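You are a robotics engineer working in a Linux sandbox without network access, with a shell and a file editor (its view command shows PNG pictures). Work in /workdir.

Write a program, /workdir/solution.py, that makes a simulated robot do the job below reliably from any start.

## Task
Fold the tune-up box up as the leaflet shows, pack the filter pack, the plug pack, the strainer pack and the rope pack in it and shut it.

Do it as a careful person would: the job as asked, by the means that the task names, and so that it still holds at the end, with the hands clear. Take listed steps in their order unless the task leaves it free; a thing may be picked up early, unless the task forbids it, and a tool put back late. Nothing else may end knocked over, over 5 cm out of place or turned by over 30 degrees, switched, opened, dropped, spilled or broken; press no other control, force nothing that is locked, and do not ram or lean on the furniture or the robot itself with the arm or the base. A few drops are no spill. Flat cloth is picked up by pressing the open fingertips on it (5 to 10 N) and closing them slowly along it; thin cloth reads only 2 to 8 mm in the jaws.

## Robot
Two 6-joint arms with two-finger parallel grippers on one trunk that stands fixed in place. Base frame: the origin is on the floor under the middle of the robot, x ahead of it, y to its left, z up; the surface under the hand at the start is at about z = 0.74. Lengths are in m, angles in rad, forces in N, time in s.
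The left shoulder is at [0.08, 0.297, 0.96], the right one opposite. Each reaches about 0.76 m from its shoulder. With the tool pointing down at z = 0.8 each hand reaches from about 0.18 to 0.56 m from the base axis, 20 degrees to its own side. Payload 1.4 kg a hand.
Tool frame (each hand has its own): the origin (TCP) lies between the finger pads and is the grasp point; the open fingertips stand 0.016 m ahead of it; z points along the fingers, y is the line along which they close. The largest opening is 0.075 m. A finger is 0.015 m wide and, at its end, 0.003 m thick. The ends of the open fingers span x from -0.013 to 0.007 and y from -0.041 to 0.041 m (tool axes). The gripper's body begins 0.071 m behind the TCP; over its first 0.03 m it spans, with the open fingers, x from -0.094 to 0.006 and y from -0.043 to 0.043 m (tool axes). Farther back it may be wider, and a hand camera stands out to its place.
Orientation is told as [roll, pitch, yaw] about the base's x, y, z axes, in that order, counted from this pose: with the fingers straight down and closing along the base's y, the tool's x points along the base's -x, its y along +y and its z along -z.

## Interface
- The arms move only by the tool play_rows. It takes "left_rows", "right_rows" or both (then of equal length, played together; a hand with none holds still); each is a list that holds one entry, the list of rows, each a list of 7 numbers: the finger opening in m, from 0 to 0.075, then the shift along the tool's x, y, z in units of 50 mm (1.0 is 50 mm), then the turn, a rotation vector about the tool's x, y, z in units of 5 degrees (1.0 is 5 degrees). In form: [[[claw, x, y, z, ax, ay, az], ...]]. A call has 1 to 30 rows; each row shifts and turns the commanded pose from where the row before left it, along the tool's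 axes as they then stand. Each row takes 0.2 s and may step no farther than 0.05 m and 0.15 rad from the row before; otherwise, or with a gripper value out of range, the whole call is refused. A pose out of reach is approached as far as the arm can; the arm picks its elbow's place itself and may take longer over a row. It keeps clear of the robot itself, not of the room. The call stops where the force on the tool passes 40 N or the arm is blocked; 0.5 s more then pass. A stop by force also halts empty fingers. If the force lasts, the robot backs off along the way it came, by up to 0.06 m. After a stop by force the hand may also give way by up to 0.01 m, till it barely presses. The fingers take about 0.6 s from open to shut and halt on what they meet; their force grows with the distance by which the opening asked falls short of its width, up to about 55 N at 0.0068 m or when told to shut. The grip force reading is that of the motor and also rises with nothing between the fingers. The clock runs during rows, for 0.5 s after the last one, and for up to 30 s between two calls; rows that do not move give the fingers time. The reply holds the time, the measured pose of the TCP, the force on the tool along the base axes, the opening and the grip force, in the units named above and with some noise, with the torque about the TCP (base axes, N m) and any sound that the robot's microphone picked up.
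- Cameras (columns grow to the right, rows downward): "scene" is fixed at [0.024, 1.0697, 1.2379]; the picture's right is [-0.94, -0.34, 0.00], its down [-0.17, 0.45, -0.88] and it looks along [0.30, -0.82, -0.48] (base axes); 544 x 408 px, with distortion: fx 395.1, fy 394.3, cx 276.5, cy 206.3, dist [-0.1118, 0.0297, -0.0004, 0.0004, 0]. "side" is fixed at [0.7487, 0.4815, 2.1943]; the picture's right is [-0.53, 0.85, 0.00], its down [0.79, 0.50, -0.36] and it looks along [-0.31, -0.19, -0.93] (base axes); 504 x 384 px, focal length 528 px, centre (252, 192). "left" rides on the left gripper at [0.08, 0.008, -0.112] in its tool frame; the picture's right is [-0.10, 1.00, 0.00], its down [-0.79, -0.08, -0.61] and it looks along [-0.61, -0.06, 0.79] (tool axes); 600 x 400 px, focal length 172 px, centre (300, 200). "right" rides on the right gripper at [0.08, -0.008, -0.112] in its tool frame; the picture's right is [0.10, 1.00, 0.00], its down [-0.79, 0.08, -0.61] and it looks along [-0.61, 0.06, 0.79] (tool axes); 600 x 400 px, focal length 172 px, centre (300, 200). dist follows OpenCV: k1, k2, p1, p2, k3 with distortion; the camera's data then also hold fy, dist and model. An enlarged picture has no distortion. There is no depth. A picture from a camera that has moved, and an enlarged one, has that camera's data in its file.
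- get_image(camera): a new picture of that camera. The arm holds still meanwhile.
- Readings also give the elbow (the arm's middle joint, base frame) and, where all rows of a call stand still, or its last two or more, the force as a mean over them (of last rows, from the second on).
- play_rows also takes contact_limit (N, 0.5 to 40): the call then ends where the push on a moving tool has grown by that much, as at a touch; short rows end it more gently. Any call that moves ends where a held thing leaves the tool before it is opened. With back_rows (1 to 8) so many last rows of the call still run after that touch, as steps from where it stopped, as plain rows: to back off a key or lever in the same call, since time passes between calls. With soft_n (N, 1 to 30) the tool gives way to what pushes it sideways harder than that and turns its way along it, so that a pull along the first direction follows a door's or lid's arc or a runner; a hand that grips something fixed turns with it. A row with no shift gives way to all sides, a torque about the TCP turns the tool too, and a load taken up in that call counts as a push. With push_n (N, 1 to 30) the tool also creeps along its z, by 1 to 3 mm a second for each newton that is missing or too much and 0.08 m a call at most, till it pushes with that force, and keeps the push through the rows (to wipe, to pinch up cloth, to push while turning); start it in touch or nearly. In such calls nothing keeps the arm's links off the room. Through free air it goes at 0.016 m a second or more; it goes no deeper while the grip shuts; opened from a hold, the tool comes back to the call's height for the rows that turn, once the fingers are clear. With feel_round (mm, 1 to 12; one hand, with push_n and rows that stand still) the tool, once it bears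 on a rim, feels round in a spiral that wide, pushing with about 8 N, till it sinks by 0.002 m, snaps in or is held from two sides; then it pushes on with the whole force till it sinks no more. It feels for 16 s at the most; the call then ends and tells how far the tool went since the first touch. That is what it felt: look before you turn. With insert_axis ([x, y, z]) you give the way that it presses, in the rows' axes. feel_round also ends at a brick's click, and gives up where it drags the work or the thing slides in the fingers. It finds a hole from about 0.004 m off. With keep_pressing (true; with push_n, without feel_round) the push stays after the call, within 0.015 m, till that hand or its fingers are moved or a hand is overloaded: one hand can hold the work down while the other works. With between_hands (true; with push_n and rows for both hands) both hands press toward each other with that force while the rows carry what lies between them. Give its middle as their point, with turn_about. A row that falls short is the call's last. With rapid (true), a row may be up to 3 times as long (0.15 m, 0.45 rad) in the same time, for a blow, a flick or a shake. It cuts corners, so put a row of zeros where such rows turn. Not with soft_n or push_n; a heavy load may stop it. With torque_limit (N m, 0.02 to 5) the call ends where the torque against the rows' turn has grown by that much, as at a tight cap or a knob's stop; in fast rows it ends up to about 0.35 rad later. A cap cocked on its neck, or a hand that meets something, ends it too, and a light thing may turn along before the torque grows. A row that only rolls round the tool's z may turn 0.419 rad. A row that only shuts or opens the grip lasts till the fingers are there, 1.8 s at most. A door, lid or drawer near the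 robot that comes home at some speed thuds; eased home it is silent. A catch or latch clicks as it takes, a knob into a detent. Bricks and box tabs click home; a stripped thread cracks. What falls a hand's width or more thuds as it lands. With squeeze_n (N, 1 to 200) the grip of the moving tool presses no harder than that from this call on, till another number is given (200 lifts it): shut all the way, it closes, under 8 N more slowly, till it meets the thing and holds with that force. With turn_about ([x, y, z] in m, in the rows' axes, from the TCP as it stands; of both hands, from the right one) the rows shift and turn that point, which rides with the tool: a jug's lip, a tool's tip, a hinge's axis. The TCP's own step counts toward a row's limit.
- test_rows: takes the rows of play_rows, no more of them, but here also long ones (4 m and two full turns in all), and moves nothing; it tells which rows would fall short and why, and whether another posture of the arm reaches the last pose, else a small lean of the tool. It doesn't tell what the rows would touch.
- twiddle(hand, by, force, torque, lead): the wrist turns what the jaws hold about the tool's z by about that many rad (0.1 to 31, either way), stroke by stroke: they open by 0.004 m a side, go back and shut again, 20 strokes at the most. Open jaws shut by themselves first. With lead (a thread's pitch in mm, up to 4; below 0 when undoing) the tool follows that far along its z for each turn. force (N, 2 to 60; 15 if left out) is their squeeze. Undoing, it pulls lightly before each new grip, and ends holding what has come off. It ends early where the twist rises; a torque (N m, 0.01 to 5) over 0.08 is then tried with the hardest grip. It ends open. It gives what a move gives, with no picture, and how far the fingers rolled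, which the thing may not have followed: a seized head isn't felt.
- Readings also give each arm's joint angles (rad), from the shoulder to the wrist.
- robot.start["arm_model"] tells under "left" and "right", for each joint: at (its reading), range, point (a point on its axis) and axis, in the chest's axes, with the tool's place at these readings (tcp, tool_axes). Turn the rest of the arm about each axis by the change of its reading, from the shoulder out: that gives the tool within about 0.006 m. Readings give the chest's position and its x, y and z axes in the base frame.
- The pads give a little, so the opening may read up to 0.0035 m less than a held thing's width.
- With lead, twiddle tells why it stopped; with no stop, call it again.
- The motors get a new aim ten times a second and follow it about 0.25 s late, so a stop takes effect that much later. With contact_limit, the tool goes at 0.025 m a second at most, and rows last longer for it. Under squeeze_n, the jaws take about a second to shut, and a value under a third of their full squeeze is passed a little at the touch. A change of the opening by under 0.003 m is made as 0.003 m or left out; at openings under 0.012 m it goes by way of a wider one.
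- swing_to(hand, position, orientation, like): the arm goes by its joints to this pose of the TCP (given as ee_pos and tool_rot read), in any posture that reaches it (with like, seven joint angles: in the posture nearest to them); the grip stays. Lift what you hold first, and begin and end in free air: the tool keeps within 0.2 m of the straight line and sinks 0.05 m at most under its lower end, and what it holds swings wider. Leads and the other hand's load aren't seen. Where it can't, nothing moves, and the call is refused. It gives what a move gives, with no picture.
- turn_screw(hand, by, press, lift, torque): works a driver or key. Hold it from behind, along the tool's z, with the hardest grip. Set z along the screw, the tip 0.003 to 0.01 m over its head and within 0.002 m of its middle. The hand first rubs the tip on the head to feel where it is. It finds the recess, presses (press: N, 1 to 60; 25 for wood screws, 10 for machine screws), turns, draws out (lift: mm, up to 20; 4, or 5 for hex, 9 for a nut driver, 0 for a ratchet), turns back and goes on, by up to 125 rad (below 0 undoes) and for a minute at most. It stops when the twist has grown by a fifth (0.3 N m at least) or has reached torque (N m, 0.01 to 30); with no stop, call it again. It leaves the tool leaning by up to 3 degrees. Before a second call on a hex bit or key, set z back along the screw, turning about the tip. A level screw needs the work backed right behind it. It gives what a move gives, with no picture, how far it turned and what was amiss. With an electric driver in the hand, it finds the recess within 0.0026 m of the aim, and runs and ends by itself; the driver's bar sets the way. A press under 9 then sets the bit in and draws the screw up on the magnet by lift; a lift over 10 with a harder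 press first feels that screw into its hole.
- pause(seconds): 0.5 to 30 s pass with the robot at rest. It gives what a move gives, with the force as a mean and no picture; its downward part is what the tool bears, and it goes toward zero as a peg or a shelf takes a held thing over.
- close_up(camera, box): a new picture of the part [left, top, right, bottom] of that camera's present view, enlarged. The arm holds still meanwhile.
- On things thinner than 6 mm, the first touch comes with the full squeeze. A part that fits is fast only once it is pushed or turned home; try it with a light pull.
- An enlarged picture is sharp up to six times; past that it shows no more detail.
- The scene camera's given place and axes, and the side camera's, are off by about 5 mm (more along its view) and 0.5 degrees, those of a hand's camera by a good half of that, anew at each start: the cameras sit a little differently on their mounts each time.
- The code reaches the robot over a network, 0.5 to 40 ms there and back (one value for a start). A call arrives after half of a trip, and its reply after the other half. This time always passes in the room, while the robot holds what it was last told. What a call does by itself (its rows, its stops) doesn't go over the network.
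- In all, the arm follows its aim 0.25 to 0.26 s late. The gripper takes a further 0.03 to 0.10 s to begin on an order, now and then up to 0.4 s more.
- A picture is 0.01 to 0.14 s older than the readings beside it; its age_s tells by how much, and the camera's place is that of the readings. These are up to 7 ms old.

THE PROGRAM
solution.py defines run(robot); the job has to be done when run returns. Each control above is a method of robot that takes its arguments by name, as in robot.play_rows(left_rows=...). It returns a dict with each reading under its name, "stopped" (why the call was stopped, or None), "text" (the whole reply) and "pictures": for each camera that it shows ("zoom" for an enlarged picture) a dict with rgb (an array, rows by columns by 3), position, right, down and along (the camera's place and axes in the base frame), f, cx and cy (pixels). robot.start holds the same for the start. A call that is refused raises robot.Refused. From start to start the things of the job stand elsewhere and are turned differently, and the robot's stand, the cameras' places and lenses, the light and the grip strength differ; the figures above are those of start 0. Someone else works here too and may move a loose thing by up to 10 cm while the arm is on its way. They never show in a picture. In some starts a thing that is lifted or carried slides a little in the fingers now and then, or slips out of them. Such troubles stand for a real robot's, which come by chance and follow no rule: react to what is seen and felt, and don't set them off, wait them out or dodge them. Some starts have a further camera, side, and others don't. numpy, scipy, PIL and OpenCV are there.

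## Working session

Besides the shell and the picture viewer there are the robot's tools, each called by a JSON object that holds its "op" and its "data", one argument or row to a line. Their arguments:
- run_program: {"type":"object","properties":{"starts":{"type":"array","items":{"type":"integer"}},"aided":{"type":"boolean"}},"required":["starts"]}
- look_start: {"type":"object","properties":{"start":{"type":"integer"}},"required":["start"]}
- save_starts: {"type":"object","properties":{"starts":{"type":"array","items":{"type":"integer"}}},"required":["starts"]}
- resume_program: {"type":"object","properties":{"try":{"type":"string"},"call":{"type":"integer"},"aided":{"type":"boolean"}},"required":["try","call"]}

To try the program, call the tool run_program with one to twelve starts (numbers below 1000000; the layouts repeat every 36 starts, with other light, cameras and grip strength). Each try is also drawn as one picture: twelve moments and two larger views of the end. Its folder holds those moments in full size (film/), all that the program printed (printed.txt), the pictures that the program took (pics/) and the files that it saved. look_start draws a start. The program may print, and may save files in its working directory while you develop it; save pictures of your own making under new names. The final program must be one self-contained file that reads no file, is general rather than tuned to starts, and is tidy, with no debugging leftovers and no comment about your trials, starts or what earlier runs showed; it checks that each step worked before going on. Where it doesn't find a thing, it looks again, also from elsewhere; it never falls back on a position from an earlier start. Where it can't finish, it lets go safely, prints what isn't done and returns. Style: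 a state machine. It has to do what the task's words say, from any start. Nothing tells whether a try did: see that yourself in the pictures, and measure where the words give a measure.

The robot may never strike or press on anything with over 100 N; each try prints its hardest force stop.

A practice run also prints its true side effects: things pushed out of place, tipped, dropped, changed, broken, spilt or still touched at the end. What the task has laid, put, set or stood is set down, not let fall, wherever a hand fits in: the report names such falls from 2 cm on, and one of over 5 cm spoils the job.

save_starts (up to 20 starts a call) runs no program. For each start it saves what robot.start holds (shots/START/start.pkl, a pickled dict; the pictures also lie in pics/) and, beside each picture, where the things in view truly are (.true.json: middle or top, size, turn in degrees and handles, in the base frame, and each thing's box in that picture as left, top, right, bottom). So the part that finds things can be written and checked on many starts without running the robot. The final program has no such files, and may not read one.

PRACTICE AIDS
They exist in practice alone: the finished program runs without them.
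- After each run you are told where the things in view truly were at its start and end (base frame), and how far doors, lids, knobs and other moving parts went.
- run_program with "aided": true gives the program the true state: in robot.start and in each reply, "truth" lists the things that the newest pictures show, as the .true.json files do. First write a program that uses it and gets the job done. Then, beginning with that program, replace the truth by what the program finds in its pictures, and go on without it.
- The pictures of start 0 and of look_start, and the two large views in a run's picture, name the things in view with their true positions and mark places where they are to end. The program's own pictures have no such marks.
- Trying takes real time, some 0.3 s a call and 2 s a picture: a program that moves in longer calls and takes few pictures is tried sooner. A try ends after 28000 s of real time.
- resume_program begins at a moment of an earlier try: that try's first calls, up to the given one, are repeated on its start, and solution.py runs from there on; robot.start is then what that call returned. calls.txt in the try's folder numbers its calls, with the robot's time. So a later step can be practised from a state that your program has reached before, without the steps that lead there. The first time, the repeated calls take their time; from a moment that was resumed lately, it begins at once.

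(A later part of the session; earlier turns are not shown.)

```bash
cd /workdir; python3 /tmp/sides.py | grep ^140; for k in 208 209 211; do echo "=== $k"; awk '/== shut_lid/{f=1} f' runs/140_start$k/log.txt | grep -v "best\|sight\|off by" | cut -c1-170 | awk -v k=$k 'k==208 || /== |press|home|v[0-9]+ at|RECOVER/' | head -$([ $k = 208 ] && echo 105 || echo 32); done
```

```text
=== 208
[911] 1417s == shut_lid
[913] 1423s fit r 0 0.88 d=1,0,0
[913] 1423s    v172 at 376,-29,-1 
[917] 1427s touched 0 | r 0,-82,57 F=0,-2,6 g=0.0/40N
[918] 1428s pressed | r -1,-82,56 F=1,-5,15 g=0.0/41N
[918] 1428s holding | r -1,-82,56 F=1,-5,15 g=0.0/41N
[920] 1431s fit l 0 0.93 d=-3,-1,0
[920] 1431s    v173 at 373,-30,-1 
[922] 1439s swept {B=90 L=50 nBE=90} | l 0,49,91 F=0,0,3 g=0.0/40N
[924] 1446s taken {L=62 fBE=90} | l 1,52,88 F=-1,0,2 g=0.0/40N | r 1,-59,120 F=2,2,0 g=48.5/0N
[925] 1450s backed | l 0,94,37 F=0,1,-1 g=0.0/40N | r 1,-59,120 F=2,1,0 g=48.5/1N
[926] 1452s tuck 63 72 x=0,0,0 {L=66 T=60} | l 0,94,38 F=1,1,-1 g=0.0/40N | r 1,-61,114 F=1,1,1 g=43.5/0N
[927] 1452s tuck 63 72 x=-1,3,0 | l -1,93,37 F=-1,1,0 g=0.0/40N | r 0,-59,114 F=-1,-2,0 g=43.5/1N
[928] 1453s tuck 64 72 x=-1,3,0 {T=67} | l -1,93,37 F=-1,1,-1 g=0.0/40N | r 1,-59,111 F=4,1,1 g=43.5/0N
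[929] 1454s tuck 66 72 x=-1,3,0 {L=68} | l -1,93,37 F=-1,1,-1 g=0.0/40N | r 0,-61,106 F=2,0,1 g=43.5/0N
[930] 1456s tuck 72 72 x=-1,3,0 {L=73} | l -1,93,37 F=0,1,0 g=0.0/40N | r 0,-65,92 F=-1,-1,1 g=43.5/1N
[931] 1457s tuck 77 72 x=-1,3,0 {L=79} | l -1,93,37 F=-2,1,1 g=0.0/41N | r 0,-68,77 F=0,-1,2 g=43.5/0N
[932] 1458s press 80 {L=82 T=65} | l 0,94,37 F=1,0,0 g=0.0/40N | r 0,-70,69 F=-2,-4,9 g=43.5/0N
[933] 1460s press 82 {T=59} | l 0,94,37 F=0,0,0 g=0.0/40N | r 1,-72,68 F=-3,-1,1 g=48.5/1N
[934] 1461s press 84 | l 0,94,37 F=1,0,0 g=0.0/40N | r 2,-74,70 F=-2,0,1 g=51.5/0N
[935] 1462s press 88 {L=86 T=37} | l 0,94,37 F=0,0,0 g=0.0/40N | r 1,-74,65 F=-2,-1,4 g=51.5/0N
[936] 1463s press 92 {L=88 T=10} | l 0,94,37 F=0,0,0 g=0.0/41N | r 1,-74,62 F=-1,-3,15 g=51.2/0N
[937] 1469s home | r 1,-74,61 F=-2,-2,14 g=51.2/0N
[940] 1474s == check_lid {B=52 L=54 T=27 nBE=88 fS=89 fBE=87} <moved 0,-14,0>
[946] 1496s fit s+l+r 130 0.93 d=2,-13,0
[946] 1496s    v176 at 374,-43,-1 B=51/52 L=56/54 T=23/27
[946] 1496s == shut_lid
[948] 1503s fit r 0 0.95 d=2,0,0
[948] 1503s    v177 at 376,-43,-1 
[952] 1508s touched 0 | r -1,-81,57 F=-3,-2,7 g=0.0/41N
[953] 1509s pressed | r -1,-83,55 F=2,-3,15 g=0.0/41N
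[953] 1509s holding | r -1,-83,55 F=2,-3,15 g=0.0/41N
[955] 1511s fit l 0 0.95 d=-1,-1,0
[955] 1511s    v178 at 376,-44,-1 
[956] 1516s swept {B=84 L=62 nBE=89 fBE=89} | l -1,55,84 F=3,1,1 g=0.0/40N
[958] 1523s taken {L=70 T=31} | l -1,55,84 F=2,0,0 g=0.0/40N | r 1,-60,122 F=2,1,0 g=48.0/0N
[959] 1526s backed <moved 0,-3,0> | l -1,91,36 F=-2,1,1 g=0.0/41N | r 1,-60,122 F=1,1,0 g=48.0/0N
[960] 1528s tuck 63 85 x=0,0,0 {B=86 L=75 T=40} | l -1,91,36 F=-2,1,0 g=0.0/40N | r 1,-60,113 F=1,-1,0 g=40.3/0N
[961] 1529s tuck 63 85 x=-0,5,-1 | l 0,91,37 F=-1,1,1 g=0.0/40N | r 0,-56,112 F=-1,-2,0 g=40.3/1N
[962] 1530s tuck 64 102 x=-0,5,-1 {L=79} | l 0,92,37 F=-2,0,0 g=0.0/40N | r 1,-54,107 F=2,-1,0 g=35.2/0N
[963] 1532s tuck 66 113 x=-0,5,-1 {L=82} <moved 1,3,0> | l 0,93,37 F=-1,2,-1 g=0.0/40N | r 1,-55,99 F=-1,-3,2 g=31.5/1N
[964] 1533s tuck 66 113 x=-2,7,2 {L=80} | l 0,92,37 F=-2,2,0 g=0.0/40N | r 0,-48,105 F=3,0,-1 g=31.2/0N
[965] 1534s tuck 66 113 x=-2,4,1 <moved 0,-3,0> | l 0,90,38 F=-2,1,0 g=0.0/40N | r 1,-48,105 F=-1,0,0 g=31.2/0N
[966] 1535s tuck 72 113 x=-2,1,-2 {B=89 L=84} | l 1,89,38 F=-1,0,0 g=0.0/40N | r -1,-56,89 F=0,1,2 g=31.2/0N
[967] 1536s tuck 77 110 x=-2,1,-2 {L=88 T=26} | l 1,89,38 F=-1,1,0 g=0.0/40N | r -2,-59,76 F=1,0,3 g=31.0/0N
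[968] 1538s press 80 {B=90 T=20} <moved 1,-8,0> | l 0,90,36 F=2,-1,-1 g=0.0/40N | r 2,-63,75 F=-1,2,1 g=42.0/0N
[969] 1539s press 82 <moved 3,-13,-1> | l 0,90,36 F=2,0,0 g=0.0/40N | r 3,-70,72 F=0,1,1 g=48.8/0N
[970] 1541s press 84 {L=86 T=27} <moved 0,-2,1> | l 0,90,36 F=1,-1,-1 g=0.0/40N | r 2,-78,71 F=-1,-1,0 g=51.7/0N
[971] 1542s press 88 | l 0,90,36 F=3,0,-1 g=0.0/40N | r 1,-80,64 F=0,-1,1 g=51.7/0N
[972] 1543s press 92 {B=88 L=90 T=9} | l 0,90,36 F=1,0,0 g=0.0/40N | r 1,-78,61 F=-3,-2,13 g=51.5/0N
[973] 1549s home | r 1,-78,61 F=-2,-1,12 g=51.5/0N
[976] 1554s == check_lid {B=52 L=54 T=27 nBE=88 fBE=87}
[982] 1575s fit s+l+r 130 0.85 d=4,-26,-1
[982] 1575s    v181 at 379,-70,-2 B=33/52 L=75/54 T=0/27
[982] 1575s == shut_lid
[984] 1581s fit r 0 0.97 d=1,0,0
[984] 1581s    v182 at 380,-70,-2 B=33/52 L=75/54 T=0/27
[988] 1585s touched 0 | r 0,-81,58 F=-2,-1,5 g=0.0/40N
[989] 1586s pressed | r -1,-81,57 F=-1,-1,9 g=0.0/41N
[989] 1586s holding | r -1,-81,57 F=-1,-1,9 g=0.0/41N
[991] 1589s fit l 0 0.75 d=-1,-14,0
[991] 1589s    v183 at 379,-85,-2 B=33/52 L=75/54 T=-2/27 ERR 1,-17,-1
[992] 1595s swept {B=85 L=71 T=-21 nBE=89 nW=89} | l -3,55,86 F=1,-2,0 g=0.0/40N
[994] 1602s taken {L=75 T=1 fBE=89} | l -3,55,86 F=1,-1,0 g=0.0/40N | r 1,-56,123 F=3,2,1 g=48.0/0N
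[995] 1606s backed {L=73} <moved -1,-18,-2> | l -1,93,40 F=-1,1,1 g=0.0/41N | r 0,-57,123 F=1,2,1 g=48.0/0N
[996] 1608s tuck 63 85 x=0,0,0 {L=78} | l -1,93,40 F=-1,1,1 g=0.0/40N | r 0,-55,113 F=0,1,0 g=40.0/0N
[997] 1608s tuck 63 85 x=-0,-0,-1 | l 0,93,38 F=-2,2,1 g=0.0/40N | r 0,-55,112 F=0,-1,1 g=40.0/0N
[998] 1610s tuck 64 102 x=-0,-0,-1 {L=80} | l 0,93,38 F=-1,1,1 g=0.0/40N | r 0,-54,107 F=3,-1,2 g=35.0/0N
[999] 1611s tuck 64 102 x=-0,1,0 | l 0,93,38 F=-1,1,1 g=0.0/40N | r 0,-54,106 F=2,-2,0 g=35.0/1N
[1000] 1612s tuck 64 102 x=-0,3,2 | l 0,93,36 F=-2,2,1 g=0.0/40N | r 2,-49,110 F=-2,0,1 g=35.0/0N
[1001] 1613s tuck 66 113 x=-1,-0,0 | l 0,93,36 F=0,1,0 g=0.0/40N | r 0,-50,103 F=-1,1,1 g=31.0/0N
[1002] 1614s tuck 72 113 x=-1,-0,0 {B=87 L=85} | l 0,93,36 F=0,1,1 g=0.0/40N | r -1,-55,89 F=2,-1,1 g=31.0/0N
[1003] 1616s tuck 77 110 x=-1,-0,0 {L=89} | l 0,93,36 F=-1,0,0 g=0.0/40N | r 0,-58,77 F=0,1,0 g=31.0/0N
[1004] 1617s press 80 {B=89 T=-0} <moved 0,-3,0> | l 0,94,37 F=2,-1,-1 g=0.0/40N | r 1,-61,74 F=-2,1,1 g=41.8/0N
[1005] 1619s press 82 {T=-5} <moved 2,-12,-1> | l 0,94,37 F=1,-2,-1 g=0.0/40N | r 2,-68,70 F=1,0,2 g=48.5/0N
[1006] 1620s press 84 {L=88 T=-3} | l 0,94,37 F=2,-1,-1 g=0.0/40N | r 1,-74,69 F=-1,0,0 g=51.5/0N
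[1007] 1621s press 88 | l 0,94,37 F=1,-1,0 g=0.0/40N | r 2,-76,63 F=-1,-1,2 g=51.5/0N
[1008] 1622s press 92 {L=89 T=-14} | l 0,94,38 F=2,-1,-1 g=0.0/40N | r 1,-76,61 F=-3,-2,12 g=51.5/0N
[1009] 1628s home | r 1,-76,61 F=-1,-1,13 g=51.5/0N
[1012] 1633s == check_lid {B=51 L=54 T=-2 nBE=87 fBE=87} <moved 0,-3,0>
[1018] 1654s fit s+l+r 130 0.88 d=1,-21,-2
[1018] 1654s    v186 at 380,-105,-4 B=33/51 L=74/54 T=5/-2
[1018] 1654s == shut_lid
[1020] 1660s fit r 0 0.94 d=2,0,0
[1020] 1660s    v187 at 382,-106,-4 B=33/51 L=74/54 T=5/-2
[1025] 1665s touched 3 | r -1,-81,57 F=1,-2,6 g=0.0/41N
[1026] 1666s pressed | r -1,-82,56 F=2,-3,13 g=0.0/41N
[1026] 1666s holding | r -1,-82,56 F=2,-3,13 g=0.0/41N
[1028] 1669s fit l 0 0.93 d=-1,-16,0
[1028] 1669s    v188 at 380,-121,-4 B=33/51 L=74/54 T=5/-2 ERR 1,-18,0
[1029] 1674s swept {B=85 L=68 T=-13 nBE=89 fBE=89} | l 0,63,81 F=2,1,0 g=0.0/40N
[1031] 1682s taken {L=75 T=0} | l 0,61,82 F=2,0,-1 g=0.0/40N | r 0,-58,121 F=0,0,1 g=48.0/0N
[1032] 1685s backed <moved -1,-11,-1> | l 1,98,35 F=-2,1,0 g=0.0/40N | r 0,-58,121 F=0,0,1 g=48.0/0N
[1033] 1687s tuck 63 85 x=0,0,0 {L=78} | l 1,97,35 F=-2,1,1 g=0.0/41N | r 0,-55,111 F=3,0,0 g=40.0/0N
[1034] 1688s tuck 63 85 x=-6,0,1 <moved -1,-6,1> | l 0,92,37 F=-1,1,-1 g=0.0/40N | r 0,-55,112 F=1,0,-1 g=40.0/0N
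[1035] 1690s tuck 64 102 x=-6,0,1 | l 0,92,37 F=-1,1,0 g=0.0/40N | r 0,-53,109 F=-4,-1,0 g=35.2/0N
[1036] 1691s tuck 66 113 x=-6,0,1 {B=86} | l 0,92,37 F=-1,1,-2 g=0.0/41N | r 1,-51,105 F=1,0,1 g=31.0/0N
[1037] 1692s tuck 66 113 x=-6,-1,-1 {L=80} | l 0,92,37 F=0,0,-1 g=0.0/40N | r 0,-51,103 F=1,0,1 g=31.0/0N
[1038] 1693s tuck 72 113 x=-6,-1,-1 {L=86} | l 0,91,37 F=2,1,0 g=0.0/40N | r -1,-56,88 F=-2,1,1 g=31.0/0N
[1039] 1695s tuck 77 110 x=-6,-1,-1 {L=90} | l 0,91,37 F=0,0,0 g=0.0/40N | r -1,-58,75 F=-1,0,2 g=31.0/0N
[1040] 1696s press 80 {B=89 T=-3} <moved 0,-2,-1> | l 1,95,36 F=0,0,0 g=0.0/40N | r 0,-60,73 F=0,2,2 g=42.0/0N
[1041] 1698s press 82 {T=-6} <moved 0,-11,0> | l 1,95,36 F=0,-1,0 g=0.0/40N | r 0,-68,70 F=0,0,1 g=48.8/0N
[1042] 1699s press 84 {L=88 T=-3} <moved 1,-2,-1> | l 1,95,35 F=0,-1,0 g=0.0/40N | r 1,-75,69 F=-1,0,0 g=51.7/0N
[1043] 1700s press 88 | l 1,95,35 F=0,0,0 g=0.0/40N | r 1,-76,63 F=-2,0,1 g=51.7/0N
[1044] 1702s press 92 {T=-13} | l 1,95,35 F=0,-1,1 g=0.0/40N | r 0,-76,60 F=0,-2,12 g=51.7/0N
=== 209
[936] 1508s == shut_lid
[938] 1513s    v182 at 383,-23,2 
[944] 1520s pressed | r 1,-82,57 F=-2,-3,12 g=0.0/44N
[946] 1522s    v183 at 383,-25,1 
[963] 1555s press 80 {T=92} | l 0,94,36 F=0,0,0 g=0.0/40N | r 1,-65,72 F=-1,0,2 g=41.7/0N
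[964] 1557s press 82 {L=84} <moved 0,-4,0> | l 0,94,36 F=0,-1,0 g=0.0/40N | r 3,-70,70 F=-2,0,2 g=48.7/0N
[965] 1558s press 84 {L=86} | l 0,94,36 F=0,0,1 g=0.0/40N | r 3,-76,69 F=-2,-1,0 g=51.8/0N
[966] 1559s press 88 {L=90 T=89} | l 0,94,36 F=0,0,1 g=0.0/40N | r 3,-77,63 F=-1,0,2 g=51.8/0N
[967] 1560s press 92 {B=88 L=94 T=86} | l 0,94,36 F=1,0,0 g=0.0/40N | r 2,-76,55 F=-2,-2,2 g=51.8/0N
[968] 1566s home | r 2,-76,55 F=-1,-1,1 g=51.8/0N
[971] 1571s == check_lid {fS=90}
[977] 1594s    v186 at 382,-32,2 B=94/88 L=93/94 T=85/85
=== 211
[982] 1565s == shut_lid
[984] 1570s    v194 at 382,-21,-2 
[989] 1575s pressed {F=90} | r -1,-84,56 F=1,-2,14 g=0.0/44N
[991] 1578s    v195 at 382,-20,-2 
[1008] 1612s press 80 {T=92} <moved 0,-2,0> | l 1,95,37 F=1,0,0 g=0.0/41N | r 0,-64,73 F=0,-1,1 g=41.8/0N
[1009] 1613s press 82 | l 0,95,37 F=0,-1,1 g=0.0/40N | r 1,-69,72 F=-3,-1,2 g=49.0/0N
[1010] 1615s press 84 {B=87 L=86} | l 0,95,37 F=1,0,0 g=0.0/40N | r 1,-74,72 F=2,1,1 g=52.0/1N
[1011] 1616s press 88 {L=90 T=90} | l 0,95,37 F=1,0,0 g=0.0/41N | r 0,-76,65 F=-2,0,1 g=51.9/0N
[1012] 1617s press 92 {L=93 T=86} | l 0,95,37 F=1,-1,0 g=0.0/40N | r -1,-76,57 F=-2,-2,1 g=51.9/0N
[1013] 1623s home | r 0,-76,57 F=-1,-1,1 g=51.9/0N
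[1016] 1628s == check_lid {fS=90}
[1022] 1651s    v198 at 384,-38,-1 B=90/88 L=96/94 T=82/86
```

```bash
cd /workdir; wc -l solution.py src/*.py; ls runs | tail -15; tail -c 6000 runs/140_start210/log.txt
```

```text
  2656 solution.py
   112 src/a_geom.py
   237 src/b_arm.py
    90 src/c_box.py
   434 src/d_see.py
   121 src/e_rig.py
   194 src/f_plan.py
   278 src/f_zeyes.py
   633 src/g_fold.py
   147 src/h_shut.py
   200 src/i_pack.py
   255 src/j_job.py
  5357 total
132_start204
133_start204
134_start204
135_start201
136_start201
137_start201
138_start201
140_start208
140_start209
140_start210
140_start211
140_start212
140_start213
140_start214
140_start215
81}
[642] 993s    v116 at 360,4,0 F=12/13 R=13/2 I=78/88 nS=80/80 fS=80/81 ERR 14,4,0
[642] 993s == roll_front_wall
[642] 993s best roll the front wall over: 5.9
[645] 998s fit l 0 0.99 d=0,0,0
[645] 998s    v117 at 359,4,0 R=13/2 I=78/88 ERR 13,4,0
[648] 1002s touched 0 | l -36,54,7 F=-1,1,7 g=0.0/39N
[649] 1003s pressed | l -35,55,6 F=-2,1,14 g=0.0/38N
[649] 1003s hold | l -35,55,6 F=-2,1,14 g=0.0/38N
[651] 1005s fit r 0 0.90 d=1,-26,0
[651] 1005s    v118 at 360,-22,0 R=12/2 I=78/88 ERR 14,-22,0
[654] 1009s sweep 0 -40,-103,4 | r -40,-190,4 F=0,0,-2 g=0.0/42N
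[655] 1010s sweep -2 -39,-100,18 | r -39,-186,18 F=0,-1,-1 g=0.0/41N
[656] 1012s sweep -3 -39,-88,39 | r -39,-174,39 F=1,0,0 g=0.0/41N
[657] 1013s sweep -3 -39,-71,60 | r -39,-162,57 F=1,-1,-1 g=10.0/0N
[658] 1014s sweep -3 -40,-42,84 | r -40,-140,75 F=0,0,-1 g=30.0/0N
[659] 1015s sweep -4 -40,-13,95 | r -40,-119,81 F=0,0,0 g=48.0/0N
[660] 1017s sweep -2 -39,16,92 {F=19} | r -39,-93,76 F=0,0,0 g=56.0/1N
[661] 1018s sweep -0 -39,32,76 {I=104} | r -39,-81,62 F=-1,0,1 g=60.0/1N
[662] 1019s sweep 0 -40,35,57 {F=12 I=112} | r -40,-80,47 F=-1,-2,2 g=60.0/0N
[663] 1020s sweep 0 -40,30,45 {I=110} | r -39,-83,40 F=-2,-2,1 g=54.1/0N
[664] 1022s sweep 0 -41,23,36 {R=4 I=108} | r -40,-87,33 F=-3,-3,2 g=48.2/0N
[665] 1023s sweep 0 -41,17,28 | r -41,-91,28 F=1,0,1 g=42.2/0N
[666] 1024s sweep 0 -42,10,23 {F=9 I=112 nFE=70} | r -42,-94,24 F=-2,-3,2 g=34.0/0N
[667] 1024s sweep 0 -42,-1,17 {F=1 I=119 nFE=61} | r -41,-98,18 F=3,1,0 g=23.2/2N
[668] 1027s shut {R=-0 I=100 nFE=64} | r -42,-116,21 F=0,-6,7 g=2.4/28N
[671] 1032s down 0 {R=3 I=106} | r -50,-116,16 F=2,-2,2 g=11.2/2N
[672] 1033s down 4 | r -52,-117,14 F=2,-3,4 g=11.2/1N
[673] 1034s down 8 | r -54,-118,11 F=2,-3,4 g=11.2/1N
[674] 1035s down 12 {R=1 I=108} | r -55,-118,10 F=-2,-3,10 g=11.8/5N
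[675] 1036s work | r -56,-119,7 F=3,1,20 g=11.9/6N
[676] 1038s work {I=95} | r -56,-126,9 F=4,-2,20 g=2.4/29N
[677] 1039s work {I=105} | r -56,-123,7 F=-3,1,23 g=10.6/4N
[678] 1040s work {I=107} | r -56,-122,6 F=-1,1,24 g=12.6/6N
[679] 1042s work {R=-1 I=94} | r -55,-128,7 F=-4,-1,28 g=2.3/28N
[680] 1043s work {I=106} | r -56,-123,6 F=3,4,26 g=12.5/5N
[681] 1044s work | r -56,-122,6 F=1,0,27 g=12.7/6N
[682] 1046s work {I=93} | r -57,-129,7 F=1,1,28 g=2.4/28N
[683] 1047s work {I=106} | r -56,-124,4 F=2,3,26 g=13.1/5N
[684] 1048s work | r -57,-123,2 F=-4,1,28 g=13.4/8N
[685] 1050s work {I=93} | r -58,-129,4 F=3,-2,29 g=2.4/26N
[686] 1051s work {I=106} | r -57,-125,1 F=1,4,31 g=13.0/7N
[687] 1052s work | r -57,-124,1 F=-1,0,33 g=13.2/9N
[688] 1053s work {I=94} | r -58,-130,3 F=-3,-2,37 g=2.3/31N
[689] 1055s work {I=106} | r -57,-125,1 F=-1,3,35 g=13.2/9N
[691] 1058s    !! stopped in row 3 (right hand): the force passed its limit at 46 N (the reading <moved -1,-2,1> | r -54,-123,7 F=0,1,15 g=13.0/2N
[691] 1058s    !! stopped in row 3 (right hand): the force passed its limit at 46 N (the reading | r -54,-123,7 F=0,1,15 g=13.0/2N
[700] 1066s fit l+s 24 0.68 d=4,53,0 {F=13 R=1 I=92} <moved 5,27,0>
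[700] 1066s    v120 at 363,31,0 F=56/13 R=16/1 I=72/92 nS=80/81 nFE=78/64 fS=80/81 ERR 13,5,0
[700] 1066s == roll_front_wall
[700] 1066s best roll the front wall over: 2.7
[703] 1072s fit l 0 0.82 d=0,0,0
[703] 1072s    v121 at 363,31,0 F=57/13 R=16/1 I=71/92 nFE=78/64 ERR 13,5,0
[707] 1077s touched 3 | l -36,53,7 F=0,2,8 g=0.0/39N
[708] 1078s pressed | l -36,54,6 F=0,-1,12 g=0.0/39N
[708] 1078s hold | l -36,54,6 F=0,-1,12 g=0.0/39N
[710] 1080s fit r 0 0.71 d=1,-12,0
[710] 1080s    v122 at 364,19,0 F=57/13 R=16/1 I=71/92 nFE=78/64 ERR 14,-7,0
[712] 1083s sweep 0 -40,-104,4 | r -40,-191,4 F=-1,0,-1 g=0.0/42N
[713] 1084s sweep -2 -40,-99,17 | r -40,-186,17 F=0,0,-2 g=0.0/42N
[714] 1086s sweep -2 -40,-87,37 | r -40,-174,37 F=1,-1,-2 g=0.0/42N
[715] 1087s sweep -3 -41,-71,59 | r -41,-162,56 F=0,0,-1 g=10.0/0N
[716] 1088s sweep -3 -41,-43,82 | r -40,-142,73 F=-1,1,-1 g=30.0/0N
[717] 1089s sweep -3 -41,-11,95 | r -41,-117,81 F=-1,0,0 g=48.0/0N
[718] 1091s sweep -3 -41,18,92 {F=15 R=2 I=103} | r -41,-91,76 F=-3,-1,1 g=56.0/0N
[719] 1092s sweep -2 -41,33,77 {F=10 I=119 nFE=66} | r -41,-80,62 F=1,0,1 g=59.9/0N
[720] 1093s sweep 0 -42,35,58 {R=4 I=122 nFE=70} | r -41,-80,48 F=-3,-1,1 g=60.0/0N
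[721] 1094s sweep 0 -41,29,46 {nFE=72} | r -41,-84,40 F=-1,0,1 g=54.0/0N
[722] 1095s sweep 0 -42,23,36 {F=7} | r -42,-87,33 F=-2,-2,2 g=48.2/0N
[723] 1096s sweep 0 -43,16,28 {I=124} | r -42,-91,28 F=-2,-2,2 g=42.4/0N
[724] 1097s sweep 0 -43,9,22 {F=4 I=127} | r -43,-94,23 F=3,1,0 g=36.5/1N
[725] 1098s sweep 0 -43,1,17 {F=2 R=7 I=137 nFE=75} | r -43,-97,18 F=3,1,1 g=23.8/3N
[726] 1100s shut {F=-1 R=5 nS=81 nFE=73} | r -44,-97,18 F=-1,-1,5 g=19.4/23N
[729] 1105s down 0 {I=140 nS=79} | r -46,-101,20 F=9,-2,13 g=15.4/17N
[730] 1106s down 4 {R=3} | r -47,-102,19 F=9,-3,18 g=15.4/17N
[731] 1107s work {I=142} | r -46,-102,19 F=4,-2,21 g=15.5/17N
[732] 1108s work | r -47,-102,19 F=7,0,20 g=15.0/27N
[733] 1109s work {fS=84} | r -47,-103,18 F=5,0,26 g=15.2/18N
[734] 1110s work | r -47,-103,17 F=2,-2,27 g=15.2/17N
[735] 1116s work {fFE=74} | r -47,-102,18 F=11,0,25 g=14.2/26N
[736] 1117s work {I=144} | r -48,-102,15 F=3,-3,27 g=14.6/8N
[737] 1118s work {fS=85} | r -48,-103,14 F=7,0,28 g=14.6/8N
[738] 1124s work {nFE=74} | r -48,-102,14 F=10,0,28 g=14.0/25N
[739] 1124s work | r -48,-102,13 F=8,-1,33 g=14.4/8N
[740] 1126s work {I=146} | r -48,-102,12 F=7,-2,33 g=14.4/8N
[741] 1131s work {fFE=75} | r -49,-101,12 F=7,-2,33 g=12.7/26N
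[742] 1133s work {I=141 fS=92 fFE=79} | r -53,-105,12 F=3,0,32 g=18.8/32N
[743] 1134s    !! stopped in row 2 (right hand): the force passed its limit at 41 N (the reading {R=6 I=133 nFE=71} <moved -1,2,-1> | r -54,-102,20 F=4,1,13 g=23.6/0N
[752] 1143s fit l+s 24 0.97 d=-2,15,-1 {F=16 R=3 I=92 fS=81 fFE=78} <moved 0,2,0>
[752] 1143s    v124 at 362,34,-1 F=13/16 R=10/3 I=86/92 nS=78/79 nFE=78/70 fS=81/81 ERR 13,4,0
[752] 1143s == roll_front_wall
[752] 1143s best roll the front wall over: 3.1
[760] 1160s END roll_front_wall
```

```bash
cd /workdir; cat /tmp/stub_fault.py; grep -n "ERR\|== \|!!\|FAULT\|fault\|Trouble" runs/140_start210/log.txt | sed -n '60,140p' | cut -c1-190
```

```text
import sys; sys.path.insert(0,'/workdir/dev')
from run import *
import h_shut
def tweak(R):
    st=R.hands.robot.start; k=next((k for k,p in {208: [0.3566, -0.4811, 0.9507, 0.338, 0.2039, 0.9804], 209: [0.2786, -0.1837, 1.0239, 0.3101, 0.1222, 0.9521], 210: [0.302, -0.3896, 0.9499, 0.2777, 0.2797, 1.0214], 211: [0.281, -0.4335, 0.995, 0.2761, 0.1889, 1.0273]}.items() if np.abs(np.r_[st['right_ee_pos'],st['left_ee_pos']]-p).max()<0.0015),-1)
    R.note(f'start {k} {os.getcwd()}')
    good=h_shut.TUCK; tuck=R.tuck_flap; path=R.front_path
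    def bad_tuck(*a):
        if R.tries['shut the lid']==1:
            if k in (208,209): h_shut.TUCK=tuple((l,min(f,72 if k==208 else 94)) for l,f in good)
            if k==211: R.estimate.move_box(R.estimate.box()@shift(0,-16,0))
        try: tuck(*a)
        finally: h_shut.TUCK=good
    R.tuck_flap=bad_tuck
    sweep=R.sweep
    def bad_sweep(p):
        if k in (210,208) and R.tries['lock the front wall']==1: p=[(shift(16*R.estimate.box()[:3,1])@T,g,f) for T,g,f in p]
        sweep(p)
    R.sweep=bad_sweep
def run(robot):
    go(robot,tweak=tweak,stop_at=lambda R:R.hands.robot.n>1400 or R.tries.get("get over the troubles",0)>6)
307:[354] 543s    v79 at 403,62,1 nS=81/81 nBE=87/85 ERR 9,5,1
308:[354] 543s == turn_ears
316:[367] 566s    v81 at 398,64,0  ERR 8,6,0
319:[375] 585s    v83 at 398,62,0 fS=80/81 fBE=87/88 ERR 9,4,0
320:[375] 585s == turn_ears
323:[378] 595s    v84 at 396,63,0  ERR 7,5,0
328:[385] 607s    v85 at 397,61,0  ERR 8,3,0
331:[392] 625s    v87 at 398,61,0 nS=75/75 nFE=78/79 ERR 9,3,0
332:[392] 625s == turn_ears
335:[395] 637s    v88 at 399,62,0  ERR 10,4,0
343:[409] 665s    v91 at 397,61,0 fS=81/81 fFE=78/81 ERR 8,3,0
344:[409] 665s == turn_ears
345:[409] 665s == roll_front_wall
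348:[413] 677s    v92 at 397,60,0  ERR 8,2,0
371:[444] 720s    v94 at 402,50,0 R=1/0 ERR 9,2,0
372:[444] 720s == roll_front_wall
386:[446] 734s    v95 at 403,51,0  ERR 10,3,0
390:[456] 746s    v97 at 363,1,0 nS=76/75 fS=80/81 ERR 8,3,0
398:[467] 760s    v100 at 360,0,0 nS=82/81 fS=81/81 ERR 8,2,0
400:[469] 768s    v101 at 359,1,0  ERR 7,3,0
422:[501] 808s    v104 at 359,4,0 F=50/52 R=3/1 nS=80/81 fS=80/81 ERR 8,2,0
423:[501] 808s == roll_front_wall
426:[504] 818s    v105 at 358,4,0  ERR 7,2,0
431:[511] 826s    v106 at 358,4,0  ERR 7,2,0
433:[512] 826s    v107 at 364,7,0  ERR 13,5,0
478:[568] 894s    v109 at 364,6,0 F=1/13 R=7/3 I=62/92 nS=78/78 fS=80/81 ERR 13,5,1
479:[568] 894s == roll_front_wall
483:[571] 903s    v110 at 363,5,0 F=1/13 I=63/92 ERR 12,4,1
487:[579] 912s    v112 at 360,5,0 F=1/13 I=63/92 nS=81/81 fS=80/81 ERR 13,5,1
489:[581] 920s    v113 at 360,5,0 F=1/13 I=63/92 ERR 13,5,1
494:[587] 927s    v114 at 361,-10,0 F=1/13 I=64/92 ERR 14,-10,1
539:[642] 993s    v116 at 360,4,0 F=12/13 R=13/2 I=78/88 nS=80/80 fS=80/81 ERR 14,4,0
540:[642] 993s == roll_front_wall
543:[645] 998s    v117 at 359,4,0 R=13/2 I=78/88 ERR 13,4,0
548:[651] 1005s    v118 at 360,-22,0 R=12/2 I=78/88 ERR 14,-22,0
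583:[691] 1058s    !! stopped in row 3 (right hand): the force passed its limit at 46 N (the reading <moved -1,-2,1> | r -54,-123,7 F=0,1,15 g=13.0/2N
584:[691] 1058s    !! stopped in row 3 (right hand): the force passed its limit at 46 N (the reading | r -54,-123,7 F=0,1,15 g=13.0/2N
586:[700] 1066s    v120 at 363,31,0 F=56/13 R=16/1 I=72/92 nS=80/81 nFE=78/64 fS=80/81 ERR 13,5,0
587:[700] 1066s == roll_front_wall
590:[703] 1072s    v121 at 363,31,0 F=57/13 R=16/1 I=71/92 nFE=78/64 ERR 13,5,0
595:[710] 1080s    v122 at 364,19,0 F=57/13 R=16/1 I=71/92 nFE=78/64 ERR 14,-7,0
625:[743] 1134s    !! stopped in row 2 (right hand): the force passed its limit at 41 N (the reading {R=6 I=133 nFE=71} <moved -1,2,-1> | r -54,-102,20 F=4,1,13 g=23.6/0N
627:[752] 1143s    v124 at 362,34,-1 F=13/16 R=10/3 I=86/92 nS=78/79 nFE=78/70 fS=81/81 ERR 13,4,0
628:[752] 1143s == roll_front_wall
```

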